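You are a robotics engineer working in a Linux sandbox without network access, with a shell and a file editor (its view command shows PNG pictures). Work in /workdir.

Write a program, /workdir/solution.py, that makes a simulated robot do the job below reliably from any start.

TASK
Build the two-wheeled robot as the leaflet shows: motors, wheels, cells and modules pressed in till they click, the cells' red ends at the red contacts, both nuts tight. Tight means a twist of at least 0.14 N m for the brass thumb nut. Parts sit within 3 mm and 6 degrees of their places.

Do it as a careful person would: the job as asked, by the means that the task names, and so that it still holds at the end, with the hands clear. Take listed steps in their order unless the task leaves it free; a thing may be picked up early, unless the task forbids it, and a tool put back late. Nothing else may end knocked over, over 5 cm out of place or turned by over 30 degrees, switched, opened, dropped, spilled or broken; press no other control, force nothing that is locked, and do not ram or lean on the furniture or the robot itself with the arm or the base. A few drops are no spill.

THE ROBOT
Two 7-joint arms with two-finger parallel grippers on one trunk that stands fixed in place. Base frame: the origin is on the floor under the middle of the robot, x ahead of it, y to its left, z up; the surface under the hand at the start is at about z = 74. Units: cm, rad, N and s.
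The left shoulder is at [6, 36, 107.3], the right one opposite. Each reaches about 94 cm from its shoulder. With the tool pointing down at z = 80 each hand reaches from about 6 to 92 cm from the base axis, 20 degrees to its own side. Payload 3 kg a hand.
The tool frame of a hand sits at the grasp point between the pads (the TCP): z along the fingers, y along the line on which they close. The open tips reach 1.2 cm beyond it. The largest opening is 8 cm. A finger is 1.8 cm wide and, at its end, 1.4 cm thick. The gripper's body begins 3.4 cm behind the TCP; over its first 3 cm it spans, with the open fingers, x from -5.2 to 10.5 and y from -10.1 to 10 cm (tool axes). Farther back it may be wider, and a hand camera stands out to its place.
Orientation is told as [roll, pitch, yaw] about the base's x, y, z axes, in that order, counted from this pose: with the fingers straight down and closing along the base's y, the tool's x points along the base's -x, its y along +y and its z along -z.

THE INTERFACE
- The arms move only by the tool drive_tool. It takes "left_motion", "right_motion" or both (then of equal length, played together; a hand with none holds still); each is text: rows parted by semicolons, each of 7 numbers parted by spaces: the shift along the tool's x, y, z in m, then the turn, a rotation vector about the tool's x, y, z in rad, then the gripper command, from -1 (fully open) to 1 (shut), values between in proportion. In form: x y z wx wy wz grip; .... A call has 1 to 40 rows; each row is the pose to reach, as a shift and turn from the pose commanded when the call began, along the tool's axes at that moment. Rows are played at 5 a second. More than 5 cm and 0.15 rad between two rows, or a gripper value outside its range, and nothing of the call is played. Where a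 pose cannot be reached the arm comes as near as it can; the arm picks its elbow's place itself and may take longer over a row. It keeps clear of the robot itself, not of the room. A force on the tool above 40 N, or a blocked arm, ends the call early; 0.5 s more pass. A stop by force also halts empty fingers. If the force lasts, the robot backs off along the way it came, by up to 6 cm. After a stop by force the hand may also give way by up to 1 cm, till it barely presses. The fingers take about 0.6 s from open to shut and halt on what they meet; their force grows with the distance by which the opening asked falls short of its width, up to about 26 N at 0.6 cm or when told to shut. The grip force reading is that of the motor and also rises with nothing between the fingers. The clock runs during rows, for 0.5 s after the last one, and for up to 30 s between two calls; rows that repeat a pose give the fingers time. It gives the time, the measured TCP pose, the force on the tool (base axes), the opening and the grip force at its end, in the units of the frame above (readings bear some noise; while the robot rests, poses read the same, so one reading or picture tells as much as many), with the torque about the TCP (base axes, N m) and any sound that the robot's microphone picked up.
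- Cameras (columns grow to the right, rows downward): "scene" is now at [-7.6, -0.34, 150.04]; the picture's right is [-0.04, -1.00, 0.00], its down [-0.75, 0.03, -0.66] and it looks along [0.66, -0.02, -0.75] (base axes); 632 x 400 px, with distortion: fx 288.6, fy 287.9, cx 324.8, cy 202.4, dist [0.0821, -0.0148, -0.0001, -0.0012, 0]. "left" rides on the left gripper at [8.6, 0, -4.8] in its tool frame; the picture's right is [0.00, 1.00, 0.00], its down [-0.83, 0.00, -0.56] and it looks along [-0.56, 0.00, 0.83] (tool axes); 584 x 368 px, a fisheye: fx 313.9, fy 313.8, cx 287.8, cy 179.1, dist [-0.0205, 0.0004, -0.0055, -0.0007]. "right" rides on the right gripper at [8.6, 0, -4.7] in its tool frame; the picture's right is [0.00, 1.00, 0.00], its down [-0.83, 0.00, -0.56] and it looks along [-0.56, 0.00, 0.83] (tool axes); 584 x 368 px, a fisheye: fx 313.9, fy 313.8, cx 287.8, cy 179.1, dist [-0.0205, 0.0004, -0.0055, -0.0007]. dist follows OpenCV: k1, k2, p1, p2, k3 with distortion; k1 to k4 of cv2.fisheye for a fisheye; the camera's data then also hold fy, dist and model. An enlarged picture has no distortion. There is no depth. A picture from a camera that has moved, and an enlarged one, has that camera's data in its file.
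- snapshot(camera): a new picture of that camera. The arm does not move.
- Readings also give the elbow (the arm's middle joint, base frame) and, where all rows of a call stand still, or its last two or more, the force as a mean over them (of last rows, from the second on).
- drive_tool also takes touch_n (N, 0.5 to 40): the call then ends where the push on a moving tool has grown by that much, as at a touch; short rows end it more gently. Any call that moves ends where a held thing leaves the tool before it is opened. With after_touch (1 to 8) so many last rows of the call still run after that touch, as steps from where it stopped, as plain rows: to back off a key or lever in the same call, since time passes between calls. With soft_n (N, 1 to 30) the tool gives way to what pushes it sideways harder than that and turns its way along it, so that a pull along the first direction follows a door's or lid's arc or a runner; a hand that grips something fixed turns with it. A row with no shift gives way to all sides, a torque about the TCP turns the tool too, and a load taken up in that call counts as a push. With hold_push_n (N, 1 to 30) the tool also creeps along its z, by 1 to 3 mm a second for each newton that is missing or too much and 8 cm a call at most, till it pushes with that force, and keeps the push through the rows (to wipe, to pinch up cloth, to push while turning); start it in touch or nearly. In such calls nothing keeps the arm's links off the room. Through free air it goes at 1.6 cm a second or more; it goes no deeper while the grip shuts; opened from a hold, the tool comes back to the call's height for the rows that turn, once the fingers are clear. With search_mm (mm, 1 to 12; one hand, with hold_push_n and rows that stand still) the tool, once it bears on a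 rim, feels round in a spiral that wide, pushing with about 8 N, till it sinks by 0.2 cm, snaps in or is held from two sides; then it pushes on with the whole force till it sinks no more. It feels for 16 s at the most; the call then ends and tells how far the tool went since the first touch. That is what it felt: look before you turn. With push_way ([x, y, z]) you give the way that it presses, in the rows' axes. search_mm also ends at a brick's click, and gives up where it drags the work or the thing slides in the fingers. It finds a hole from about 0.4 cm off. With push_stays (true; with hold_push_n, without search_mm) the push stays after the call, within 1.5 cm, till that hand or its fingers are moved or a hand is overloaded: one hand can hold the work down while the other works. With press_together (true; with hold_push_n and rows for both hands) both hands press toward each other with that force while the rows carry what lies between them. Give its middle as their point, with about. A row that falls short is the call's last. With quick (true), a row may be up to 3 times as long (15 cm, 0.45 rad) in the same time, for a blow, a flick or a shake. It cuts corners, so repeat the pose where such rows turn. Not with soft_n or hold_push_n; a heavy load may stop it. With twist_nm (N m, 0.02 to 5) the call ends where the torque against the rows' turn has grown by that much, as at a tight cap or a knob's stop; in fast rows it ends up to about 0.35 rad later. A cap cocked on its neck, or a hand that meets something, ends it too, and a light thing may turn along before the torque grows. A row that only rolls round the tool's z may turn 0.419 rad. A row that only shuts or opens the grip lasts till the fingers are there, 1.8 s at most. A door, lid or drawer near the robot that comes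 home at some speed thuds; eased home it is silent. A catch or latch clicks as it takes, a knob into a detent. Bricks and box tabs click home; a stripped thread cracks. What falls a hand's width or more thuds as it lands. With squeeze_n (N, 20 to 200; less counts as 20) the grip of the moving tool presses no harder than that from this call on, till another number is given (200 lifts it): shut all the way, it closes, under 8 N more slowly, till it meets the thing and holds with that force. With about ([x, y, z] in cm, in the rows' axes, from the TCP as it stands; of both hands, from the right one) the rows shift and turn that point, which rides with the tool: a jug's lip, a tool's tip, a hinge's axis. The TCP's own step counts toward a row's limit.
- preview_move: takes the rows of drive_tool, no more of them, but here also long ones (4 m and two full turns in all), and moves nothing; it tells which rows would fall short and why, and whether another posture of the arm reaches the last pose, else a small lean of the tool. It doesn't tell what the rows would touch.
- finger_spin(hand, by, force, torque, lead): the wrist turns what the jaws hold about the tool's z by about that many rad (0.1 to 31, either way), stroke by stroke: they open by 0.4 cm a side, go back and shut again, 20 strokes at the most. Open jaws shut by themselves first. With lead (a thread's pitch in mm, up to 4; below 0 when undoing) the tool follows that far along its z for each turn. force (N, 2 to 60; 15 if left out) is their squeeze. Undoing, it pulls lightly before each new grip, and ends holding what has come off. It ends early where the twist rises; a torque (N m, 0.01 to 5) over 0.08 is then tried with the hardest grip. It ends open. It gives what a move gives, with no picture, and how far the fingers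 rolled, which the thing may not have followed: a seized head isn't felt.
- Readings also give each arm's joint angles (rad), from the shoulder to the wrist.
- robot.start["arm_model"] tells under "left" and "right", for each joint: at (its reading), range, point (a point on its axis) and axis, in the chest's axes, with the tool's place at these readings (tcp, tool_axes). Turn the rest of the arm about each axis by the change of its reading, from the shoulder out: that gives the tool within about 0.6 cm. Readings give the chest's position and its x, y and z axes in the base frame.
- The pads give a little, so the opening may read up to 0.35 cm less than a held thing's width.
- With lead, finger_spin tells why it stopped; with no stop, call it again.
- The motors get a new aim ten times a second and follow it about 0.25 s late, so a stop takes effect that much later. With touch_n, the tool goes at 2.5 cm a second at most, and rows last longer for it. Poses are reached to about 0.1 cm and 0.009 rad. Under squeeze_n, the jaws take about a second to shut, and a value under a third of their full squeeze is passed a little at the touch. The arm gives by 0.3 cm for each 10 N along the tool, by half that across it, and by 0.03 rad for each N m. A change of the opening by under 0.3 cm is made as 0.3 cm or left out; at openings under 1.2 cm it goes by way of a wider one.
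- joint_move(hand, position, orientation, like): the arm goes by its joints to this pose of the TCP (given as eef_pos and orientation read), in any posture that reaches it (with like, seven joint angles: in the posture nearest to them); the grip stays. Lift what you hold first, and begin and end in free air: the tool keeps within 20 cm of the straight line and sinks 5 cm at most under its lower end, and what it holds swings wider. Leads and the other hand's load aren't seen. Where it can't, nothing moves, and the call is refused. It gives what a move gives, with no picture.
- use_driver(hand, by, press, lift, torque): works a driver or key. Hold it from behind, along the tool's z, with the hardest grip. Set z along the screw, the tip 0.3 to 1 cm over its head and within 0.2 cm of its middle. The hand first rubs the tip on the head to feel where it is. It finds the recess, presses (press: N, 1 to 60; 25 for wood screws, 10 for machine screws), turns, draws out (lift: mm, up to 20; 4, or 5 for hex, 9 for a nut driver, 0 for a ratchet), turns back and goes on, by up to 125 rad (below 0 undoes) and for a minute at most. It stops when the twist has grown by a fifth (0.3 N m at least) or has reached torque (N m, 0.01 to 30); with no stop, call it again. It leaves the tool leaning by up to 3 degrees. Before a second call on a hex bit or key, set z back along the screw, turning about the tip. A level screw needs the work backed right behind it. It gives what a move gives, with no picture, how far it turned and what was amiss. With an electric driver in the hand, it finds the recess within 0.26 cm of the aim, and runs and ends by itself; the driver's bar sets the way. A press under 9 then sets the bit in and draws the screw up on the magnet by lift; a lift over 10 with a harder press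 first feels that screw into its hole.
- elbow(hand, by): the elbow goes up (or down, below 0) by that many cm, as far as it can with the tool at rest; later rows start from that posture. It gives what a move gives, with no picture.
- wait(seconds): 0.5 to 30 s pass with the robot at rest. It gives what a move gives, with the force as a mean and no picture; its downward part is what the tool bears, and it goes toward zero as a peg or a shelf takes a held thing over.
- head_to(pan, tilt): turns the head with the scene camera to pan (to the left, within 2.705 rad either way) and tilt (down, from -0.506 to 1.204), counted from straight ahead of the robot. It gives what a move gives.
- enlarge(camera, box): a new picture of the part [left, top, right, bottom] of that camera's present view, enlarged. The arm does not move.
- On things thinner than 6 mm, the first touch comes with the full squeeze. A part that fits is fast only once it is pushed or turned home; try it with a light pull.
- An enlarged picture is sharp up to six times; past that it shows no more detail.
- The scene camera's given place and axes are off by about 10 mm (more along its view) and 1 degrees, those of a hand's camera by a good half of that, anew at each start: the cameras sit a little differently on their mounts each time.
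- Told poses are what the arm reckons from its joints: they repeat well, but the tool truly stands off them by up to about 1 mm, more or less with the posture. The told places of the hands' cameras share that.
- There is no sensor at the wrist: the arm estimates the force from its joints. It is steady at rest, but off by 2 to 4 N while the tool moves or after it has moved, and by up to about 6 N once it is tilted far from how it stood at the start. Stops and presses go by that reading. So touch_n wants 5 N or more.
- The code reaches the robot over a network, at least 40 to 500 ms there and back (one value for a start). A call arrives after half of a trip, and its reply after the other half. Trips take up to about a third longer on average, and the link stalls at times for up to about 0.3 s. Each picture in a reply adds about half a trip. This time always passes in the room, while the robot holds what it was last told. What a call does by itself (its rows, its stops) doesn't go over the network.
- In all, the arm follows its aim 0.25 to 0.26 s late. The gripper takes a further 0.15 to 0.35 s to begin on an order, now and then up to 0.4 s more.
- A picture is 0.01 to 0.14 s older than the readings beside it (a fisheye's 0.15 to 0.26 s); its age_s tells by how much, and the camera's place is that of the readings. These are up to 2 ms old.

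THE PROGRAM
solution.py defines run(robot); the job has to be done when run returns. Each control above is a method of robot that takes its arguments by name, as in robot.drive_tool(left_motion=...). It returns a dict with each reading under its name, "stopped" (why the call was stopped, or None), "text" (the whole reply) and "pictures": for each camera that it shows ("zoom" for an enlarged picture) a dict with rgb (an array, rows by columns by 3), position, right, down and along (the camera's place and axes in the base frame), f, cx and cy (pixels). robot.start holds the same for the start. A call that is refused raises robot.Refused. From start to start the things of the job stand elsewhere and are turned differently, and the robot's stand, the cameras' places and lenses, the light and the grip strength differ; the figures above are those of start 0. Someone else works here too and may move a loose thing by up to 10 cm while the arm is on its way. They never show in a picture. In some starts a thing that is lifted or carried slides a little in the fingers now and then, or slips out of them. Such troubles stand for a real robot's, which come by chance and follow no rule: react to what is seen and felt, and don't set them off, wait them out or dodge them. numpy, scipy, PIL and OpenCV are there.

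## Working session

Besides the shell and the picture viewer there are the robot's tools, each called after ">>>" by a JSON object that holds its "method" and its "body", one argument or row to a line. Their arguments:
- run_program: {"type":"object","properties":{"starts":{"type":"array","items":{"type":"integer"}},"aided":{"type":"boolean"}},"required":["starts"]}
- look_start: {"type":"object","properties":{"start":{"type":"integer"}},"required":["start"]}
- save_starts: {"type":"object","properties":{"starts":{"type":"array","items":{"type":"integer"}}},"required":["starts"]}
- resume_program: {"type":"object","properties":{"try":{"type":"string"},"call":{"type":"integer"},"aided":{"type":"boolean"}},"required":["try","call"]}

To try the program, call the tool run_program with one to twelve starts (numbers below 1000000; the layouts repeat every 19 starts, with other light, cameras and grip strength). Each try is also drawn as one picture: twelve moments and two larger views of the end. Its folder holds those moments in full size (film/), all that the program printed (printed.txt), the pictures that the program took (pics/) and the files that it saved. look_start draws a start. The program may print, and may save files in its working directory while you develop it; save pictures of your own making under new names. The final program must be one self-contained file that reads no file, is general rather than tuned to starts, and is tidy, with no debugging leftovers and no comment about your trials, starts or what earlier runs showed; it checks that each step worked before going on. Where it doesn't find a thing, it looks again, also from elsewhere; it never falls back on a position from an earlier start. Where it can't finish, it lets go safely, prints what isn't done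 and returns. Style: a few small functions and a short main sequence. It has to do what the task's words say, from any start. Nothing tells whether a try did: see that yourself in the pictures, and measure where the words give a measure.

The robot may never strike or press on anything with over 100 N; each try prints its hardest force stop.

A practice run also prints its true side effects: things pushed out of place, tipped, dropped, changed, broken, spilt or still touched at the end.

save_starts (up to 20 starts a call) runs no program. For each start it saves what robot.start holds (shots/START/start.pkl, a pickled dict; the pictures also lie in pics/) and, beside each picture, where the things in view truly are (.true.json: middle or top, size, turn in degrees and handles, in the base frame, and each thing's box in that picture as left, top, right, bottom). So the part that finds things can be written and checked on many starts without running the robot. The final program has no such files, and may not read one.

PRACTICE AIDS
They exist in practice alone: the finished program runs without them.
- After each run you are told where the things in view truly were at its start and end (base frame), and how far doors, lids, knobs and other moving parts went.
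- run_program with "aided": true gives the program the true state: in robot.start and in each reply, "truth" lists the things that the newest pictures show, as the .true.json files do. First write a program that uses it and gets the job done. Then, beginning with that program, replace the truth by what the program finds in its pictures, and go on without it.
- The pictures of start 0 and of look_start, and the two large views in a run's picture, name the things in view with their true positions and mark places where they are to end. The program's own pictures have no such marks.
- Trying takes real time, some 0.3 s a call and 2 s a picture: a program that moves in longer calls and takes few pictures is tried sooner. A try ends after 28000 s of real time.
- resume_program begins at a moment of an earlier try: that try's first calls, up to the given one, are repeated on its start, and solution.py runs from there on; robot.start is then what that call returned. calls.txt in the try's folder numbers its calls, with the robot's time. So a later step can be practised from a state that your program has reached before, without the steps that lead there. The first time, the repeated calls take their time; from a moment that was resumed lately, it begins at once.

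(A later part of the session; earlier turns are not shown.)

```bash
cd /workdir; cat src/c_arm.py src/d_bench.py src/f_move.py
```

```text
# ---------------------------------------------------------------- arms

DOWN = np.diag([-1.0, 1.0, -1.0])


class Trouble(Exception):
    """A step did not go as meant."""


def hand_pose(at, yaw=0.0, pitch=0.0, roll=0.0):
    return pose(at, Rot.from_euler("xyz", (roll, pitch, yaw)).as_matrix() @ DOWN)


def shifted(T, shift):
    return pose(T[:3, 3] + shift, T[:3, :3])


def camera_pose(picture):
    u, _, v = np.linalg.svd(np.c_[picture["right"], picture["down"], picture["along"]])
    return pose(picture["position"], u @ v)


def sweeps(A, B, stride=4.5, turn=0.14):
    """Evenly spaced poses from A to B: with the wrist rolling the short way round, then the long way."""
    between = Rot.from_matrix(A[:3, :3].T @ B[:3, :3])
    short = (2 * np.arctan2(*between.as_quat()[2:]) + np.pi) % (2 * np.pi) - np.pi
    lean, way = (between * Rot.from_rotvec((0, 0, -short))).as_rotvec(), B[:3, 3] - A[:3, 3]
    for roll in (short, short - np.copysign(2 * np.pi, short)):
        count = int(max(1, np.ceil(np.linalg.norm(way) / stride), np.ceil(np.hypot(roll, np.linalg.norm(lean)) / turn)))
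        yield [shifted(A, k * way) @ pose(turn=k * lean) @ pose(turn=(0, 0, k * roll)) for k in np.arange(1, count + 1) / count]


class Chain:
    """An arm's kinematics, to foresee what it can reach."""

    def __init__(self, start, side):
        model, chest = start["arm_model"][side], pose(start["chest position"], np.transpose(start["chest axes"]))
        self.rest, (self.low, self.high) = np.array(model["at"]), np.transpose(model["range"])
        self.points, self.axes = carry(chest, model["point"]), unit(np.array(model["axis"]) @ chest[:3, :3].T)
        self.tool = chest @ pose(model["tcp"], np.transpose(model["tool_axes"]))

    def forward(self, angles):
        T, points, axes = np.eye(4), [], []
        for point, axis, R in zip(self.points, self.axes, Rot.from_rotvec(self.axes * (angles - self.rest)[:, None]).as_matrix()):
            points.append(carry(T, point))
            axes.append(T[:3, :3] @ axis)
            T = T @ pose(point - R @ point, R)
        return T @ self.tool, np.array(points), np.array(axes)

    def solve(self, goal, angles, margin=0.08):
        """Joint angles near the given ones that reach the goal, or None."""
        low, high = self.low + margin, self.high - margin
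        for _ in range(40):
            T, points, axes = self.forward(angles)
            miss = offset(T, goal) / (30, 30, 30, 1, 1, 1)
            if np.linalg.norm(miss) < 1e-3:
                return angles
            J = np.r_[np.cross(axes, T[:3, 3] - points).T / 30, axes.T]
            for _ in range(2):
                step = J.T @ np.linalg.solve(J @ J.T + 1e-3 * np.eye(6), miss)
                J[:, ((angles <= low) & (step < 0)) | ((angles >= high) & (step > 0))] = 0
            angles = np.clip(angles + step * min(1, 0.4 / (np.abs(step).max() + 1e-9)), low, high)
        return None

    def follow(self, path, angles):
        for T in path[2:-1:3] + path[-1:]:
            angles = self.solve(T, angles)
            if angles is None:
                break
        return angles


class Arm:
    """One arm with its gripper and camera. Its poses are in the chassis's frame, as this arm reckons it."""

    def __init__(self, robot, side):
        self.robot, self.side, self.reply = robot, side, robot.start
        self.sign = 1 if side == "left" else -1
        self.chain = Chain(robot.start, side)
        self.frame, self.mount, self.white, self.opening = np.eye(4), np.eye(4), np.full(3, 170.0), 8.0
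        self.clicks, self.load, self.hold = 0, None, None
        self.lens, self.home = robot.start["pictures"][side], self.read("joint angles")
        self.camera = inv(self.pose) @ camera_pose(self.lens)

    def read(self, name):
        return np.array(self.reply[f"{self.side}_{name}"], float)

    @property
    def pose(self):
        return inv(self.frame) @ hand_pose(self.read("eef_pos"), *self.read("orientation")[::-1])

    @property
    def width(self):
        return float(self.read("grip_width"))

    def outward(self, T):
        """The direction from the shoulder to a pose."""
        return unit(T[:3, 3] - carry(inv(self.frame), self.chain.points[0]))

    def reaches(self, goal):
        goal, wrist = self.frame @ goal, np.arange(7) == 6
        guesses = sorted((self.home + wrist * roll for roll in np.arange(-3, 2.1, 0.5)),
                         key=lambda angles: np.linalg.norm(offset(self.chain.forward(angles)[0], goal)[3:]))
        return self.chain.solve(goal, guesses[0], 0.15) is not None

    def route(self, stops):
        """Poses through the stops that the joints can follow, resting a moment at each."""
        path, angles = [self.pose], self.read("joint angles")
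        for stop in stops:
            for leg in sweeps(path[-1], stop):
                end = self.chain.follow([self.frame @ T for T in leg], angles)
                if end is not None:
                    break
            else:
                raise Trouble(f"the {self.side} arm finds no way")
            if np.abs(offset(path[-1], stop)).max() > 0.02:
                path, angles = path + leg + leg[-1:], end
        return path[1:] or path

    def follow(self, path):
        if not self.drive(path) or not self.near(path[-1], 0.8):
            raise Trouble(f"the {self.side} arm was held up")

    def drive(self, path, **options):
        """Play poses as rows, counted from where the tool reads. False if a call was stopped."""
        while path:
            here = inv(self.pose)
            count = min(len(path), 40 if all(np.linalg.norm(turn_of(here @ T)) < 2.8 for T in path[:40]) else 18)
            rows = [(*(here @ T)[:3, 3] / 100, *turn_of(here @ T), 1 - self.opening / 4) for T in path[:count]]
            text = ";".join(" ".join(f"{value:.6f}" for value in row) for row in rows)
            self.reply = self.robot.drive_tool(**{f"{self.side}_motion": text}, **options)
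            self.clicks += any(sound in str(self.reply.get("heard")) for sound in ("snap", "click"))
            if self.reply["stopped"] or (path[count:] and not self.near(path[count - 1])):
                return False
            path = path[count:]
        return True

    def near(self, goal, within=0.4):
        miss = offset(self.pose, goal)
        return np.linalg.norm(miss[:3]) < within and np.linalg.norm(miss[3:]) < within / 15

    def move(self, goal, stride=2.0, rest=0, **options):
        """Go straight to a nearby pose."""
        path = next(sweeps(self.pose, goal, stride))
        return self.drive(path + path[-1:] * rest, **options)

    def settle(self, goal, within=0.04):
        for _ in range(4):
            if self.near(goal, within) or not self.move(goal):
                break

    def grip(self, opening, **options):
        """Open or shut the fingers to a width; returns the width they reach."""
        self.opening = float(np.clip(opening, 0, 8))
        self.drive([self.pose] * 2, **options)
        return self.width

    def look(self, point, radius):
        """An enlarged view of a ball of this radius around a point."""
        c = carry(inv(self.pose @ self.camera @ self.mount), point)
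        centre = self.lens["f"] * np.arctan2(np.hypot(*c[:2]), c[2]) * unit(c[:2]) + (self.lens["cx"], self.lens["cy"])
        half, size = max(42.0, self.lens["f"] * np.arctan(radius / np.linalg.norm(c))), np.array(self.lens["rgb"].shape[1::-1])
        centre = np.clip(centre, 20, size - 20)
        box = np.r_[np.maximum(centre - half, 0), np.minimum(centre + half, size)]
        picture = self.robot.enlarge(camera=self.side, box=[int(v) for v in box])["pictures"]["zoom"]
        return View(picture, inv(self.frame) @ camera_pose(picture) @ self.mount, self.white)
# ---------------------------------------------------------------- the bench

class Part:
    def __init__(self, kind, T):
        self.kind, self.shape, self.pose = kind, SHAPES[kind], T
        self.placed = False

    @property
    def middle(self):
        return carry(self.pose, self.shape.middle)


class Bench:
    """The arms and all that is known of the parts."""

    def __init__(self, robot):
        self.robot, self.arms = robot, [Arm(robot, "left"), Arm(robot, "right")]
        self.parts, self.working, self.leaflet, self.failures = [], None, pose((17, 0, 0)), Counter()

    def things(self, but=None):
        return [(CHASSIS, HERE), (FIXTURES, HERE)] + [(part.shape, part.pose) for part in self.parts if part is not but]

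    def scenery(self):
        return [(NEIGHBOURS, HERE), (EASEL, self.leaflet)]

    def relief(self, but=None):
        return Relief(self.things(but) + self.scenery())

    def loose(self, kind):
        return [part for part in self.parts if part.kind == kind and not part.placed]

    def missing(self):
        return Counter(kind for kind, _ in STEPS) - Counter(part.kind for part in self.parts)
# ---------------------------------------------------------------- moving about

UP = np.array([0.0, 0.0, 1.0])


def at_height(T, z):
    return shifted(T, UP * (z - T[2, 3]))


def travel(bench, arm, goal):
    """Up, across and down to a pose, as low as the things on the bench allow."""
    if bench.working not in (None, arm):
        park(bench, bench.working)
    bench.working = arm
    relief, start = bench.relief(but=arm.load), arm.pose
    points = np.concatenate([hand_points(width)[::5] for width in (0, 2.7, 5.4, 8)])
    if arm.load:
        points = np.r_[points, carry(inv(arm.hold), arm.load.shape.wires)]
    level, routes = max(start[2, 3], goal[2, 3]), []
    for limit in (99, 8, 0):
        stops = [start, *(shifted(T, (limit - T[0, 3], 0, 0)) for T in (start, goal) if T[0, 3] > limit), goal]
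        stops = [at_height(T, level) for T in stops]
        try:
            swept = np.array([carry(T, points) for T in [stops[0], *arm.route(stops)]])
            swept = np.concatenate([swept[:-1] + share * np.diff(swept, axis=0) for share in (0, 0.33, 0.67, 1)]).reshape(-1, 3)
            lift = max(0, 1.2 - relief.room(swept, 1.0), TABLE + 4 - swept[:, 2].min())
            stops = [at_height(T, level + lift) for T in stops] + [goal]
            routes.append((lift + 0.5 * len(stops), arm.route(stops)))
        except Trouble:
            continue
        if lift < 6:
            break
    if not routes:
        raise Trouble(f"the {arm.side} arm finds no way")
    arm.follow(min(routes, key=lambda route: route[0])[1])


def park(bench, arm):
    """Take the arm out of the way; by its joints if its posture has become awkward."""
    place = (56, 50 * arm.sign, 100)
    try:
        travel(bench, arm, inv(arm.frame) @ hand_pose(place))
    except Trouble:
        arm.move(at_height(arm.pose, 25))
        arm.move(shifted(arm.pose, (min(0, -10 - arm.pose[0, 3]), 0, 0)))
        arm.reply = arm.robot.joint_move(hand=arm.side, position=list(place), orientation=[0, 0, 0], like=arm.home.tolist())
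    bench.working = None


def fingers(arm):
    return Shape(*finger_solids(arm.width)), arm.pose


def around(bench, arm, part, *also):
    """What may hide a part from the hand's camera, or stand behind it."""
    return [thing for thing in bench.things(but=part) if thing[0] not in also] + [fingers(arm)]
```

```bash
cd /workdir; cat src/e_plan.py src/g_find.py
```

```text
# ---------------------------------------------------------------- room for the hand

@lru_cache(None)
def hand_points(width):
    """Points on the hand's surface, in its own frame."""
    def grid(xs, ys, zs):
        return np.stack(np.meshgrid(xs, ys, zs), -1).reshape(-1, 3)
    line = np.linspace
    pad = grid(line(-0.9, 0.9, 10), width / 2 + line(0, 1.45, 8), (1.2, 0.6, 0, -0.6))
    shank = np.concatenate([grid((-1.1, 0, 1.1), width / 2 + y + line(-1, 0, 3), z) for y, z in zip(line(1.6, 2.6, 5), line(-0.9, -2.7, 5))])
    body = np.concatenate([grid(line(-x, x, 7), line(0, 10.5, 18), z) for x, z in ((2.4, -3.1), (3.0, -5), (3.5, -7), (3.5, -9.5))])
    sides = np.concatenate([grid(x, line(0, 1.9, 3), z) for x, z in (
        (line(-5.6, -3, 5), -4.2), (-5.6, line(-8.5, -4.2, 6)), (line(3, 9.4, 10), -4.1), (10.2, -5.0), (11.0, -6.0), (11.7, -7.2))])
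    a = line(0, np.pi, 16)
    wrist = np.concatenate([np.c_[r * np.cos(a), r * np.sin(a), z + 0 * a] for r, z in ((6, -10), (6.5, -13), (7, -17), (8, -22))])
    half = np.concatenate([pad, shank, body, sides, wrist])
    return np.concatenate([half, half * (1, -1, 1)])


class Relief:
    """The height of whatever stands on the bench, millimetre by millimetre."""

    CORNER = np.array([-60.0, -70.0])

    def __init__(self, things):
        self.heights, self.grown = np.full((1050, 1400), TABLE, np.float32), {}
        solids = [carry(T, points) for shape, T in things for _, points in shape.solids]
        for points in sorted(solids, key=lambda points: points[:, 2].max()):
            ring = cv2.convexHull(np.round((points[:, :2] - self.CORNER)[:, ::-1] * 160).astype(np.int32))
            cv2.fillConvexPoly(self.heights, ring, float(points[:, 2].max()), cv2.LINE_8, 4)

    def room(self, points, margin):
        """How far the points stand above all that is within the margin of them; below zero they collide."""
        if margin not in self.grown:
            size = 2 * round(10 * margin) + 1
            self.grown[margin] = cv2.dilate(self.heights, np.ones((size, size), np.uint8))
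        cells = np.clip(np.round((points[..., :2] - self.CORNER) * 10).astype(int), 0, np.array(self.heights.shape) - 1)
        return (points[..., 2] - self.grown[margin][cells[..., 0], cells[..., 1]]).min(-1)


# ---------------------------------------------------------------- choosing a grasp

# Where each kind may be pinched: point, direction of the jaws, width, depths on the pads, cost.
ALONG_X, ALONG_Y, ALONG_Z = (0, 0, 90), (0, 0, 0), (90, 0, 0)
MOTOR_PINCHES = [((-0.4, 0, 1.6), ALONG_Y, 1.9, (0.5, 0.8), 0), ((0, 0, 1.5), ALONG_X, 6.5, (0.5, 0.8), 2),
                 ((0.2, 0, 1.8), ALONG_Y, 1.9, (0.9,), 4), ((-0.4, 0, 1.1), ALONG_Z, 2.2, (0.7,), 4)]
PINCHES = {
    "yellow motor": MOTOR_PINCHES,
    "blue motor": MOTOR_PINCHES,
    "wheel": [((0, -0.3, 0), ALONG_X, 5.39, (0.65, 0.85), 0)],
    "cell": [((0, 0, 0.4), ALONG_Y, 6.5, (0.8, 0.95), 0), ((0, 0, 0), ALONG_X, 1.82, (0.5, 0.8), 1)],
    "spacer": [((0, 0, 2.3), ALONG_Y, 1.4, (0.5, 0.8), 0)],
    "deck": [((0, 0, 0.45), ALONG_X, 1.42, (0.9,), 0), ((0, 0, 0.45), ALONG_Y, 4.82, (0.9,), 0.5)],
    "nut": [((0, 0, 1.2), ALONG_Y, 2.2, (0.9,), 0), ((0, 0, 1.15), ALONG_Y, 2.2, (0.6,), 4)],
    "screen": [((0, 0, 0.88), jaws, 2.7, (0.6, 0.8), 0) for jaws in (ALONG_X, ALONG_Y)],
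    "driver": [((0, 0, 0.88), ALONG_Y, 2.2, (0.6, 0.8), 0), ((0, 0, 0.88), ALONG_X, 2.4, (0.6, 0.8), 0)],
    "buzzer": [((0, 0, 1.3), (0, 0, turn), 1.8, (0.6, 0.85), 0) for turn in range(0, 180, 20)],
    "sensor": [((0.47, 0, z), ALONG_Y, 4.5, (0.3, 0.6, 0.9), 0) for z in (1.9, 2.4)]
    + [((-0.05, 0, 2.2), ALONG_X, 1.2, (0.6, 0.85), 1), ((0.4, 0, 1.45), ALONG_Z, 2.9, (0.6, 0.85), 2)],
    "controller": [((0, 0, 0.88), ALONG_Y, 5.6, (0.6, 0.8), 0), ((0, 0, 0.88), ALONG_X, 2.8, (0.6, 0.8), 0)],
}
ROUND_ABOUT = {"wheel": 1, "cell": 1, "spacer": 2, "nut": 2}
Grasp = namedtuple("Grasp", "pose width cost")
Plan = namedtuple("Plan", "cost arm part grasp pick gap put direct")


@lru_cache(None)
def grasps(kind):
    """Hand poses in the part's frame at which only the pads meet it."""
    shape, found = SHAPES[kind], []
    for point, jaws, width, depths, cost in PINCHES[kind]:
        hand = hand_points(width + 0.4)
        for yaw, lean, depth in product((0, np.pi), np.radians(range(0, 360, 10)), depths):
            G = pose(point, np.radians(jaws)) @ hand_pose(ORIGIN, yaw, lean) @ pose((0, 0, -depth))
            if not shape.holds(carry(G, hand), 0.08):
                found.append(Grasp(G, width, cost + depth - depths[0]))
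    return found


def same_poses(kind, T):
    """All poses in which a part looks and sits as it does at T."""
    if kind not in ROUND_ABOUT:
        return T[None]
    return np.array([T @ pose(turn=np.eye(3)[ROUND_ABOUT[kind]] * angle) for angle in np.radians(np.arange(0, 360, 15))])


def hand_choices(relief, poses, grasp, gaps, clear):
    """The clear hand poses for a grasp on any of the part's poses, cheapest first, each with its cost and finger gap."""
    hands = poses @ grasp.pose
    hands = hands[(hands[:, 2, 2] < -0.45) & (np.abs(hands[:, 2, 1]) < 0.3)]
    choices = []
    for rank, gap in enumerate(gaps if len(hands) else ()):
        points = hand_points(min(grasp.width + 2 * gap, 8)) @ hands[:, :3, :3].transpose(0, 2, 1) + hands[:, None, :3, 3]
        rooms = np.array([relief.room(points, margin) for margin in (0.2, 0.4, 0.8)]) > clear
        costs = rank + (0, 1.5, 0.5) @ ~rooms + 4 * np.arccos(-hands[:, 2, 2].clip(-1, 1)) + 0.1 * hands[:, 0, 0]
        choices += [(cost, T, gap) for cost, T in zip(costs[rooms[0]], hands[rooms[0]])]
    return sorted(choices, key=lambda choice: choice[0])


def first_reached(arm, choices):
    for cost, T, gap in choices[:16]:
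        if arm.reaches(shifted(T, 1.5 * arm.outward(T) + (0, 0, 3))):
            return cost, T, gap
    return None


def best_plan(bench, part, poses, places, direct=False, gaps=(0.6, 0.3)):
    """The cheapest way to take the part as if it lay at one of the poses and set it at one of the places, or None."""
    relief, offers, best = bench.relief(but=part), [], None
    for grasp in grasps(part.kind):
        if direct and (grasp.cost >= 4 or part.kind == "nut" and grasp.pose[2, 2] > -0.999):
            continue
        picks = hand_choices(relief, poses, grasp, gaps, 0.2)
        puts = picks and hand_choices(relief, places, grasp, (0.25,), 0.1)
        for arm in bench.arms if puts else ():
            base = grasp.cost + bench.failures[arm.side] + bench.failures[id(grasp)] + 0.5 * (arm is not bench.working)
            base -= 0.03 * arm.sign * (poses[0, 1, 3] + places[0, 1, 3])
            offers.append((base + picks[0][0] + puts[0][0], base, arm, grasp, picks, puts))
    for least, base, arm, grasp, picks, puts in sorted(offers, key=lambda offer: offer[0])[:100]:
        if best and least >= best.cost:
            break
        pick = first_reached(arm, picks)
        put = pick and first_reached(arm, puts)
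        if put and not (best and base + pick[0] + put[0] >= best.cost):
            best = Plan(base + pick[0] + put[0], arm, part, grasp, pick[1], pick[2], put[1] @ inv(grasp.pose), direct)
    return best


@lru_cache(None)
def restings(kind):
    """The poses in which a part can lie on the table at the origin, the way it is laid out first."""
    shape, downs = SHAPES[kind], [np.array((-1, 0, 0) if kind == "sensor" else (0, 0, -1))]
    hulls = [ConvexHull(points) for _, points in shape.solids]
    centre = np.average([(hull.min_bound + hull.max_bound) / 2 for hull in hulls], 0, [hull.volume for hull in hulls])
    facets = ConvexHull(shape.points).equations
    depths = facets @ np.append(centre, 1)
    for k in np.argsort(-depths):
        down = facets[k, :3]
        stable = (facets @ np.append(centre - depths[k] * down, 1)).max() < 0.002
        axis = 2 if kind == "buzzer" else ROUND_ABOUT.get(kind)
        if stable and all(down @ other < 0.9 and (axis is None or abs(down[axis] - other[axis]) > 0.4) for other in downs):
            downs.append(down)
    turns = [Rot.align_vectors([(0, 0, -1)], [down])[0].as_matrix() for down in downs]
    return [pose((*-(R @ shape.middle)[:2], TABLE - (shape.points @ R[2]).min()), R) for R in turns]


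def free_spot(bench, part):
    """The freest spot of table that both arms reach."""
    free = cv2.distanceTransform((bench.relief(but=part).heights < TABLE + 0.1).astype(np.uint8), cv2.DIST_L2, 3)[::10, ::10] / 10
    spots = np.moveaxis(np.indices(free.shape), 0, -1) + Relief.CORNER
    middle = carry(inv(bench.arms[0].frame), (48, 0, 0))[:2]
    worth = np.minimum(free, part.shape.radius + 9) - 0.3 * np.linalg.norm(spots - middle, axis=-1) - 99 * (spots[..., 0] < -28)
    return (*spots[np.unravel_index(worth.argmax(), worth.shape)], 0)


def spun(kind, T, degrees=range(0, 360, 15)):
    """T turned about the upright through the part's middle."""
    if kind in ROUND_ABOUT and abs(T[2, ROUND_ABOUT[kind]]) > 0.9:
        return T[None]
    middle = pose(carry(T, SHAPES[kind].middle))
    return np.array([middle @ pose(turn=(0, 0, angle)) @ inv(middle) @ T for angle in np.radians(degrees)])


def relay_plan(bench, part):
    """A way to lay the part on a free spot, as near to upright as can be; if it is hemmed in, with the jaws askew."""
    kind, spot = part.kind, free_spot(bench, part)
    ways = [spun(kind, shifted(T, spot), range(0, 360, 45)) for T in sorted(restings(kind), key=lambda T: -T[2, 2])]
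    askew = np.concatenate([same_poses(kind, T) for T in spun(kind, part.pose, (-28, -14, 14, 28))])
    for extra, poses, gaps in ((4, same_poses(kind, part.pose), (0.6, 0.3)), (20, askew, (1.1,))):
        for places in ways:
            upright = places[0, 2, 2]
            if upright > part.pose[2, 2] - 0.3 and best_plan(bench, part, poses, places, gaps=gaps):
                promising = [T for T in places if upright < 0.9 and best_plan(bench, part, same_poses(kind, T), ways[0])]
                plan = (promising and best_plan(bench, part, poses, np.array(promising), gaps=gaps)) or best_plan(bench, part, poses, places, gaps=gaps)
                return plan._replace(cost=plan.cost + extra + 10 * (1 - upright))
    return None


def plan_for(bench, kind, goal):
    """Straight to the goal if that can be done well, else by way of a free spot where the part is gripped anew."""
    parts, places = bench.loose(kind), same_poses(kind, shifted(goal, (0, 0, LET_GO.get(kind, 0))))
    plans = [best_plan(bench, part, same_poses(kind, part.pose), places, direct=True) for part in parts]
    if not any(plan and plan.cost < 5 for plan in plans):
        plans += [relay_plan(bench, part) for part in parts]
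    if not any(plans):
        raise Trouble("no hand finds room to take it" if parts else "it was not found")
    return min(filter(None, plans), key=lambda plan: plan.cost)
# ---------------------------------------------------------------- finding things

def evenly_lit(tints, scale):
    """Tints with the slow changes of brightness taken out, as the bare table and mat show them."""
    misses = tints[..., None, :] - TINTS[GROUNDS]
    nearest = np.linalg.norm(misses[..., 1:], axis=-1).argmin(-1)
    miss, light = np.take_along_axis(misses, nearest[..., None, None], -2)[..., 0, :], 0
    for spread in (0.3, 0.12):
        weight = np.exp(-0.5 * (((miss[..., 1:] / 0.04) ** 2).sum(-1) + ((miss[..., 0] - light) / spread) ** 2))
        light = cv2.GaussianBlur(weight * miss[..., 0], (0, 0), 1.5 * scale) / (cv2.GaussianBlur(weight, (0, 0), 1.5 * scale) + 0.02)
    return tints - light[..., None] * np.float32((1, 0, 0))


class Evidence:
    """For each pixel of a view, at half its size: how much better each paint explains it than the table and the known things do."""

    def __init__(self, view, things=()):
        self.view, self.scale = view, view.f / 2 / (view.eye[2] - TABLE)
        tints = evenly_lit(tint(cv2.resize(view.rgb, None, fx=0.5, fy=0.5, interpolation=cv2.INTER_AREA)), self.scale)
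        self.maps = np.array([likeness(tints, paint) for paint in range(len(PAINTS))])
        light, *colour = np.moveaxis((tints[..., None, :] - TINTS[GROUNDS]) / (0.1, 0.045, 0.045), -1, 0)
        shade = np.where(light < 0, np.minimum(light ** 2, 3 + light ** 2 / 9), light ** 2)
        usual, painted = np.exp(-0.5 * (shade + np.square(colour).sum(0))).max(-1), self.painted(things)
        for paint in np.unique(painted[painted != UNKNOWN]):
            usual = np.maximum(usual, self.maps[paint] * self.widened(painted == paint))
        self.maps = np.log((self.maps + 0.05) / (usual + 0.05)).astype(np.float32)
        self.open = np.pad(np.ones(np.subtract(usual.shape, 2), bool), 1)
        self.maps *= self.open

    def painted(self, things):
        """The paint that the things give each pixel."""
        image = np.full(self.maps.shape[1:], UNKNOWN, np.int16)
        solids = [(PAINTS.index(paint), carry(T, points)) for shape, T in things for paint, points in shape.solids]
        for paint, points in sorted(solids, key=lambda solid: solid[1][:, 2].max()):
            pixels = np.clip(self.view.project(points) / 2, -3000, 3000)
            cv2.fillConvexPoly(image, cv2.convexHull(pixels.round().astype(np.int32)), paint)
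        return image

    def widened(self, mask):
        return cv2.dilate(mask.astype(np.uint8), np.ones((int(0.6 * self.scale) | 1,) * 2, np.uint8)) > 0

    def leave_out(self, *things):
        self.open &= ~self.widened(self.painted(things) != UNKNOWN)
        self.maps *= self.open

    def cells(self, points):
        pixels = (self.view.project(points) / 2 + 0.25).astype(int)
        return np.clip(pixels[..., 1], 0, self.open.shape[0] - 1), np.clip(pixels[..., 0], 0, self.open.shape[1] - 1)

    def scores(self, shape, T, shifts, count):
        """The evidence, in square centimetres, for the shape at T moved by each of the shifts."""
        view, middle = self.view, carry(T, shape.middle)
        line = np.linspace(-1, 1, count) * shape.radius
        ahead = unit(middle - view.eye)
        across = unit(np.cross(ahead, view.T[:3, 1]))
        rays = unit(middle - view.eye + line[:, None, None] * across + line[:, None] * np.cross(ahead, across)).reshape(-1, 3)
        depth, paint = shape.cast(T, view.eye, rays)
        hit = paint != UNKNOWN
        rows, columns = self.cells(view.eye + rays[hit] * depth[hit, None] + shifts[:, None])
        return self.maps[paint[hit], rows, columns].sum(-1) * (line[1] - line[0]) ** 2

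    def best(self, shape, poses, reach, steps, count):
        """The likeliest of the poses, each moved up to the reach over the table, and its evidence."""
        shifts = np.array(list(product(*(np.linspace(-far, far, steps) for far in np.broadcast_to(reach, 2)), [0])))
        scores = np.array([self.scores(shape, T, shifts, count) for T in poses])
        which, where = np.unravel_index(scores.argmax(), scores.shape)
        return shifted(poses[which], shifts[where]), scores.max()

    def spots(self, shape):
        """Points of the table over which the shape's paints stand out, the strongest first."""
        strength = cv2.GaussianBlur(np.maximum(self.maps[np.unique(shape.paint)].max(0), 0), (0, 0), 0.25 * shape.radius * self.scale)
        size = int(2 * shape.radius * self.scale) | 1
        peaks = np.argwhere((strength == cv2.dilate(strength, np.ones((size, size), np.uint8))) & (strength > 0.4))
        rays = self.view.rays(peaks[np.argsort(-strength[tuple(peaks.T)]), ::-1] * 2)
        return (self.view.eye + rays * (TABLE + 1.3 - self.view.eye[2]) / rays[:, 2:]) * (1, 1, 0)


def bedded(kind, T):
    """T at the height of the holder that is made for this kind, if it lies over that."""
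    for holder, spot, reach, height in BEDS:
        if holder == kind and np.abs(T[:2, 3] - spot).max() < reach:
            return at_height(T, TABLE + height)
    return T


Sighting = namedtuple("Sighting", "score seen kind pose")


def recognise(evidence, kind, rough, others):
    """Refine a rough pose of a resting part, trying the other turns that look alike as well."""
    shape = SHAPES[kind]
    slack = (0.5, 0.5, 0.5, 0.1, 0.1, 0.1) if kind == "deck" else (0.5, 0.5, 0.03, 0.003, 0.003, 0.1 if len(spun(kind, rough)) > 1 else 0.001)

    def refined(T):
        T, seen, _ = fit(shape, T, [evidence.view], slack, 0.2 + 0.13 * shape.radius, others, count=500)
        return Sighting(evidence.best(shape, [T], 0.05, 3, 60)[1], seen, kind, T)
    found = [refined(bedded(kind, rough))]
    if found[0].seen > 0.25:
        turns = [evidence.best(shape, [T], 0.12, 3, 44) for T in spun(kind, found[0].pose)]
        scores = np.array([score for _, score in turns])
        peaks = (scores > np.roll(scores, 1)) & (scores >= np.roll(scores, -1)) & (scores > 0.8 * scores[0])
        found += [refined(turns[k][0]) for k in np.argsort(-scores) if peaks[k] and k][:3]
    ALTERNATIVES(found)
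    return max(found, key=lambda sighting: sighting.score * sighting.seen)


def sightings(evidence, ways_to_lie, others):
    """The parts that a view shows, of the given kinds and resting poses."""
    rough = []
    for kind, T in ways_to_lie:
        shape = SHAPES[kind]
        for spot in evidence.spots(shape)[:6]:
            found, score = evidence.best(shape, spun(kind, shifted(T, spot)), 0.7 * shape.radius, 15, 18)
            rough.append(Sighting(score, 0, kind, found))
    for score, _, kind, T in sorted(rough, key=lambda sighting: -sighting.score):
        shape = SHAPES[kind]
        if evidence.best(shape, [T], 0, 1, 18)[1] > max(0.6 * score, 0.35 * shape.radius ** 2):
            found = recognise(evidence, kind, T, others)
            whole = evidence.open[evidence.cells(carry(found.pose, shape.wires))].mean()
            LOG(found, whole)
            if found.seen > 0.45:
                evidence.leave_out((shape, found.pose))
                if whole > 0.85:
                    yield found


def viewpoint(arm, point, yaw, pitch, distance):
    """The hand pose whose camera looks at a point from this far."""
    T = hand_pose(ORIGIN, yaw, pitch)
    camera = T @ arm.camera
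    return shifted(T, point - distance * camera[:3, 2] - camera[:3, 3])
```

```bash
cd /workdir; cat src/h_survey.py src/i_steps.py
```

```text
# ---------------------------------------------------------------- getting to know the bench

TABLE_HEIGHT = 74.0
WORKPLACE = Shape(*CHASSIS.solids, *FIXTURES.solids)
CALIBRATION_VIEWS = ((0.9, -0.3, 24), (0, -0.45, 26), (0, 0.4, 20), (-0.9, 0.3, 21), (-1.7, -0.15, 24))
FIRST_SWEEP = ((7, 11), (7, 33), (-20, 33), (-20, 11), (-20, -11), (-20, -33), (7, -33), (7, -11))
SECOND_SWEEP = tuple(product((-5, 15, -28), (0, 22, -22, 44, -44)))


def patch(xs, ys):
    return np.stack(np.meshgrid(xs, ys, [TABLE]), -1).reshape(-1, 3)


def colour_of(view, points):
    pixels = view.project(points)
    return np.median(view.colours(pixels[view.shows(pixels)][None])[0], 0)


def yawed(at, most, count):
    return [pose(at, (0, 0, yaw)) for yaw in np.linspace(-most, most, count)]


def look_from(bench, arms, point, radius, yaw, pitch, distance):
    """The first of the arms that can look at a point from about this direction, and its view; None if none can."""
    for less, arm in product((0, 0.15, 0.3, 0.5), arms):
        T = viewpoint(arm, point, arm.sign * yaw, pitch - less, distance)
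        if arm.reaches(shifted(T, 2 * arm.outward(T))):
            arm.opening = 8
            try:
                travel(bench, arm, T)
            except Trouble:
                park(bench, arm)
                continue
            return arm, arm.look(point, radius)
    return None, None


def locate_chassis(bench):
    """Roughly where the chassis stands, from the head's camera; both arms take that as their frame."""
    for pan in (0.0, 0.3, -0.3):
        bench.robot.head_to(pan=pan, tilt=0.85)
        picture = bench.robot.enlarge(camera="scene", box=[166, 105, 466, 295])["pictures"]["zoom"]
        ahead = np.array(picture["along"])
        frame = pose(picture["position"] + ahead * (TABLE_HEIGHT - TABLE - picture["position"][2]) / ahead[2])
        view = View(picture, inv(frame) @ camera_pose(picture), 1.0)
        view.rgb /= colour_of(view, patch(np.arange(-25, -10), np.arange(-30, 30)))
        T, score = Evidence(view).best(WORKPLACE, yawed(ORIGIN, 0.15, 3), 25, 51, 70)
        NOTE("chassis", (frame @ T)[:3, 3], yaw_of(T), score)
        if score > 120:
            for arm in bench.arms:
                arm.frame = frame @ T
            return
    raise Trouble("the chassis was not found")


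def calibrate(bench, arm):
    """Learn from views of the chassis how the camera sits, its colour cast and where this arm has the chassis."""
    beside, slack = patch(np.arange(-11, 13), (-10, -8.5, -7, 7, 8.5, 10)), (1, 1, 1, 0.02, 0.02, 0.03)
    sights, tones = [], []
    _, view = look_from(bench, [arm], ORIGIN, 16, 0, 0, 32)
    if view:
        tone = colour_of(view, beside) / PAINT["mat"]
        view.rgb, arm.white = view.rgb / tone.astype(np.float32), arm.white * tone
        T = fit(CHASSIS, Evidence(view).best(WORKPLACE, yawed(ORIGIN, 0.15, 7), 6, 25, 120)[0], [view], slack, 1.0)[0]
        arm.frame = arm.frame @ pose((*T[:2, 3], 0), (0, 0, yaw_of(T)))
    for direction in CALIBRATION_VIEWS:
        _, view = look_from(bench, [arm], ORIGIN, 11, *direction)
        if view:
            rough = Evidence(view).best(CHASSIS, [HERE], 1.5, 13, 100)[0]
            T, seen, firmness = fit(CHASSIS, fit(CHASSIS, rough, [view], slack, 0.8)[0], [view], slack, 0.2)
            if seen > 0.5:
                sights.append((view.T, inv(view.T) @ T, firmness))
                tones.append(colour_of(view, beside) / PAINT["mat"])
    if len(sights) < 3:
        raise Trouble(f"the {arm.side} camera does not show the chassis")
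    arm.mount, T, miss = solve_mount(sights)
    arm.frame, arm.white = arm.frame @ T, arm.white * np.median(tones, 0)
    NOTE("mount", len(sights), arm.mount[:3, 3], arm.frame[:3, 3], round(miss, 2))


def leaflet_in(view):
    rough = Evidence(view).best(LEAFLET, yawed((19.5, 0, 0), 0.12, 9), (5, 15), 31, 130)[0]
    return fit(LEAFLET, rough, [view], (1, 1, 0.02, 0.002, 0.002, 0.03), 0.8)[:2]


def locate_leaflet(bench):
    for yaw in (0, -0.3):
        _, view = look_from(bench, bench.arms, (20, 0, 0), 36, yaw, -0.1, 44)
        T, seen = leaflet_in(view) if view else (None, 0)
        NOTE("leaflet", T[:2, 3], np.degrees(yaw_of(T)), seen)
        if seen > 0.35:
            bench.leaflet = T
            return
    raise Trouble("the leaflet was not found")


def evidence_in(bench, arm, view, but=None):
    """What a view shows besides the work, the fingers, the scenery and the other loose parts."""
    loose = [(part.shape, part.pose) for part in bench.parts if not part.placed and part is not but]
    evidence = Evidence(view, bench.things(but))
    evidence.leave_out(fingers(arm), *bench.scenery(), *loose)
    return evidence


def search(bench, near=None):
    """Look over the bench until every part is accounted for; first round the point where one was lost."""
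    lookouts = [(spot, 0, 0.2) for spot in FIRST_SWEEP] + [(spot, -0.6, 0) for spot in SECOND_SWEEP]
    if near is not None:
        lookouts.sort(key=lambda lookout: np.linalg.norm(lookout[0] - near[:2]))
        lookouts[:0] = [(near[:2], 0, 0.2), (near[:2], -0.8, 0)]
    for count, (spot, yaw, pitch) in enumerate(lookouts):
        if not bench.missing():
            break
        arms = sorted(bench.arms, key=lambda arm: -arm.sign * spot[1] - 10 * (arm is bench.working))
        arm, view = look_from(bench, arms, (*spot, TABLE), 16, yaw, pitch, 34)
        if view:
            as_laid_out = near is None and count < len(FIRST_SWEEP)
            ways_to_lie = [(kind, T) for kind in bench.missing() for T in restings(kind)[:1 if as_laid_out else None]]
            for found in sightings(evidence_in(bench, arm, view), ways_to_lie, around(bench, arm, None)):
                if found.kind in bench.missing():
                    bench.parts.append(Part(found.kind, found.pose))
                    FOUND(bench, found)


def survey(bench):
    for arm in bench.arms:
        arm.frame = pose((66, 0, TABLE_HEIGHT - TABLE))
        park(bench, arm)
    locate_chassis(bench)
    for arm in reversed(bench.arms):
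        calibrate(bench, arm)
    locate_leaflet(bench)
    search(bench)
# ---------------------------------------------------------------- taking and putting down

def sight(bench, arm, part):
    """Measure a loose part from close by."""
    evidence = evidence_in(bench, arm, arm.look(part.middle, part.shape.radius + 1.5), but=part)
    found = recognise(evidence, part.kind, evidence.best(part.shape, spun(part.kind, part.pose, range(-30, 31, 10)), 1.0, 11, 30)[0], around(bench, arm, part))
    if found.seen < 0.4:
        raise Trouble("it is not where it was")
    part.pose = found.pose


def take(bench, plan):
    """Grip and lift the planned part. False if a close look has made the plan out of date."""
    arm, part, planned = plan.arm, plan.part, plan.part.pose
    arm.opening = min(8, plan.grasp.width + 2 * plan.gap)
    travel(bench, arm, shifted(plan.pick, 5.5 * UP))
    sight(bench, arm, part)
    moved = offset(planned, part.pose)
    if np.linalg.norm(moved[:3]) > 0.4 or np.linalg.norm(moved[3:]) > 0.06:
        return False
    pick = part.pose @ inv(planned) @ plan.pick
    arm.move(shifted(pick, 2.5 * UP))
    if not arm.move(pick, 0.5, touch_n=10) and not arm.near(pick, 0.3):
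        raise Trouble("the fingers met something")
    arm.settle(pick, 0.08)
    hold = inv(part.pose) @ arm.pose
    if not -0.4 < arm.grip(0) - plan.grasp.width < 0.25 + (plan.gap > 1):
        raise Trouble("it was not gripped as meant")
    arm.load, arm.hold = part, hold
    if not arm.move(shifted(pick, 2.5 * UP), 0.6):
        raise Trouble("it did not come up")
    return True


def let_go(arm, rise=3.0):
    arm.load = None
    arm.grip(arm.width + 0.6)
    arm.move(shifted(arm.pose, rise * UP), 0.75)


def set_down(bench, arm, T):
    """Lower the held part until it rests at about this pose."""
    part = arm.load
    travel(bench, arm, shifted(T @ arm.hold, 1.5 * UP))
    arm.hold = inv(measure(bench, arm, part, arm.pose @ inv(arm.hold), on_work=False)[0]) @ arm.pose
    arm.move(shifted(T @ arm.hold, 0.8 * UP))
    arm.move(shifted(T @ arm.hold, -0.1 * UP), 0.2, touch_n=6)
    part.pose = T
    let_go(arm)


# ---------------------------------------------------------------- mounting

def base_of(bench, part):
    """The thing that a part is mounted on, with its pose."""
    decks = [(p.shape, p.pose) for p in bench.parts if p.kind == "deck" and p.placed and p is not part]
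    return decks[0] if decks else (CHASSIS, HERE)


def measure(bench, arm, part, T, on_work=True):
    """A part near T and the work under it, from one picture: the part's pose, the work's displacement, the share seen."""
    shape, base = base_of(bench, part)
    view, others = arm.look(carry(T, part.shape.middle), max(part.shape.radius + 1, 4.5)), around(bench, arm, part, shape)
    firm, loose = (fit(part.shape, T, [view], slack, reach, others + [(shape, base)], arm.pose[:3, :3]) for slack, reach in (
        ((0.05, 0.05, 0.04, 0.002, 0.002, 0.003), 0.2), ((0.3, 0.1, 0.3, 0.02, 0.1, 0.02), 0.5)))
    T, seen, _ = loose if loose[1] > firm[1] + 0.08 else firm
    if not on_work:
        return T, HERE, seen
    found, _, _ = fit(shape, base, [view], (0.15, 0.15, 0.1, 0.003, 0.003, 0.01), 0.25, others + [(part.shape, T)])
    return T, found @ inv(base), seen


def way_in(kind, goal):
    return goal[:3, 1] if kind == "wheel" else -UP


def line_up(bench, arm, goal):
    """Hold the part just outside its seat. Returns the hand's pose for the seated part."""
    part, shift = arm.load, HERE
    hover = shifted(goal, -way_in(part.kind, goal) * (ENTRY.get(part.kind, 0.7) + 0.45))
    travel(bench, arm, shifted(hover @ arm.hold, 1.5 * UP))
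    for _ in range(4):
        arm.settle(shift @ hover @ arm.hold, 0.06)
        held, shift, seen = measure(bench, arm, part, arm.pose @ inv(arm.hold))
        if seen < 0.25 or arm.width < 0.5:
            break
        arm.hold, miss = inv(held) @ arm.pose, offset(held, shift @ hover)
        if np.linalg.norm(miss[:3]) < 0.2 and np.linalg.norm(miss[3:]) < 0.03:
            arm.settle(shift @ hover @ arm.hold)
            return shift @ goal @ arm.hold
    raise Trouble("it could not be lined up")


def short_of(arm, end, way):
    return offset(arm.pose, end)[:3] @ way


def slide_in(arm, end, way, beyond):
    """Go along the way until the part bears; where it meets a rim early, feel for the hole."""
    arm.move(shifted(end, beyond * way), 0.2, touch_n=8)
    if short_of(arm, end, way) > 0.4:
        arm.drive([arm.pose] * 10, hold_push_n=10, search_mm=3, push_way=(way @ arm.pose[:3, :3]).tolist())
        arm.move(shifted(arm.pose, 0.6 * way), 0.2, touch_n=5)
    if short_of(arm, end, way) > 0.4 and not arm.clicks:
        arm.move(shifted(arm.pose, -1.2 * way), 0.4)
        raise Trouble("it does not go in")


def push(arm, way, force):
    """Press along the way, unless a click has been heard. The aim is slanted to undo the arm's sideways give."""
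    outward = unit(arm.outward(arm.pose) * (1, 1, 0))
    aim = way + 0.4 * (outward @ way * UP + UP @ way * outward)
    if not arm.clicks:
        arm.move(shifted(arm.pose, (0.8 + force / 20) * aim), 0.15, touch_n=force)


def press(bench, part, goal):
    """Press a part home with the shut fingertips of either hand, which is returned."""
    way, relief = way_in(part.kind, goal), bench.relief(but=part)
    tips = [Grasp(hand_pose(PRESS_AT[part.kind], yaw), 0.0, 0) for yaw in np.radians((90, 270) if part.kind == "wheel" else range(0, 360, 90))]
    choices = sorted((c for tip in tips for c in hand_choices(relief, goal[None], tip, (0,), 0.1)), key=lambda choice: choice[0])
    for arm in sorted(bench.arms, key=lambda arm: arm is not bench.working):
        choice = first_reached(arm, choices)
        if choice:
            arm.opening, arm.clicks = 0, 0
            travel(bench, arm, shifted(choice[1], -1.2 * way))
            arm.settle(shifted(choice[1], -1.0 * way))
            arm.move(shifted(choice[1], 0.4 * way), 0.25, touch_n=8)
            for force in (22, 34):
                push(arm, way, force)
            arm.move(shifted(choice[1], -1.0 * way), 0.5)
            arm.opening = 4
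            arm.move(shifted(arm.pose, 3 * UP), rest=3)
            return arm
    raise Trouble("no hand finds room to press it home")


def twist(arm):
    """Turn the nut on with the hardest grip and let go. Returns the twist that it bore."""
    arm.grip(0)
    arm.move(arm.pose @ pose(turn=(0, 0, 0.4)), rest=2)
    loaded = arm.read("ft_torque")[2]
    arm.grip(arm.width + 0.9)
    return loaded - arm.read("ft_torque")[2]


def screw_on(arm, end):
    """Run a nut down its stud until it bears more than the twist that counts as tight."""
    arm.move(end, 0.15, touch_n=6)
    height = short_of(arm, end, -UP)
    NOTE("nut height", height)
    if abs(height - 0.5) > 0.25:
        arm.move(shifted(arm.pose, 1.2 * UP), 0.4)
        raise Trouble("it does not meet the thread")
    arm.load = None
    for _ in range(7):
        arm.reply = arm.robot.finger_spin(hand=arm.side, by=14 if height > 0 else 6, force=15, torque=0.18, lead=0.7)
        height -= 0.1 * arm.reply["fingers rolled"] / (2 * np.pi)
        seated, arm.opening = arm.reply["stopped"] or height < -0.05, arm.width
        arm.settle(pose(end[:3, 3] + (max(height, 0) + 0.1) * UP, arm.pose[:3, :3]), 0.06)
        if seated and height < 0.2:
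            bore = twist(arm)
            NOTE("twist", bore, height)
            if bore > TIGHT + 0.02:
                return
    raise Trouble("it does not get tight")


def mount(bench, plan):
    """Bring the held part to its seat, fasten it there and check it."""
    arm, part = plan.arm, plan.part
    goal = shifted(plan.put, -UP * LET_GO.get(part.kind, 0))
    end, way, arm.clicks = line_up(bench, arm, goal), way_in(part.kind, goal), 0
    part.pose = goal
    if part.kind == "nut":
        screw_on(arm, end)
    elif part.kind in ("cell", "spacer", "deck"):
        slide_in(arm, shifted(end, UP * LET_GO.get(part.kind, 0)), way, 0.0)
    else:
        slide_in(arm, end, way, 0.4)
        NOTE("short", short_of(arm, end, way))
        push(arm, way, 22)
    let_go(arm)
    if part.kind in PRESS_AT and not arm.clicks:
        arm = press(bench, part, goal)
    T, shift, seen = measure(bench, arm, part, goal)
    miss = offset(shift @ goal, T)
    NOTE("check", part.kind, miss * (1, 1, 1, 57, 57, 57), round(seen, 2), "clicks", arm.clicks)
    if seen < 0.3 or np.linalg.norm(miss[:3]) > 0.25 or np.linalg.norm(miss[3:]) > 0.1:
        raise Trouble("it does not sit in its place")
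    if part.kind in PRESS_AT and not arm.clicks:
        raise Trouble("it did not click")
    part.placed = True


# ---------------------------------------------------------------- the job

def release(bench, origin):
    """Free the working hand: what it still holds goes back to where it came from."""
    arm = bench.working
    if arm and arm.load and arm.width > 0.5:
        try:
            return set_down(bench, arm, origin)
        except Trouble:
            arm.move(at_height(arm.pose, TABLE), 0.5, touch_n=6)
    if arm:
        if arm.load:
            arm.load.pose = arm.pose @ inv(arm.hold)
        let_go(arm)


def do_step(bench, kind, goal):
    """Get one part to its place, finding it anew and starting afresh whenever something goes wrong."""
    bench.failures.clear()
    for _ in range(10):
        plan = origin = None
        try:
            plan = plan_for(bench, kind, goal)
            PLANNED(bench, plan)
            taken, origin = take(bench, plan), plan.part.pose
            if taken and plan.direct:
                return mount(bench, plan)
            if taken:
                set_down(bench, plan.arm, plan.put)
        except Trouble as trouble:
            print(f"{kind}: {trouble}")
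            if plan is None:
                bench.parts = [part for part in bench.parts if part.placed]
                search(bench)
                continue
            release(bench, plan.part.pose if origin is None else origin)
            bench.failures.update((plan.arm.side, id(plan.grasp)))
            bench.parts.remove(plan.part)
            search(bench, plan.part.middle)
    raise Trouble(f"the {kind} could not be mounted")


def run(robot):
    bench, remaining = Bench(robot), list(STEPS)
    try:
        survey(bench)
        while remaining:
            do_step(bench, *remaining[0])
            remaining.pop(0)
    except (Trouble, robot.Refused) as trouble:
        print(f"Stopped: {trouble}. Not done: {', '.join(kind for kind, _ in remaining)}.")
    if bench.working:
        park(bench, bench.working)
```

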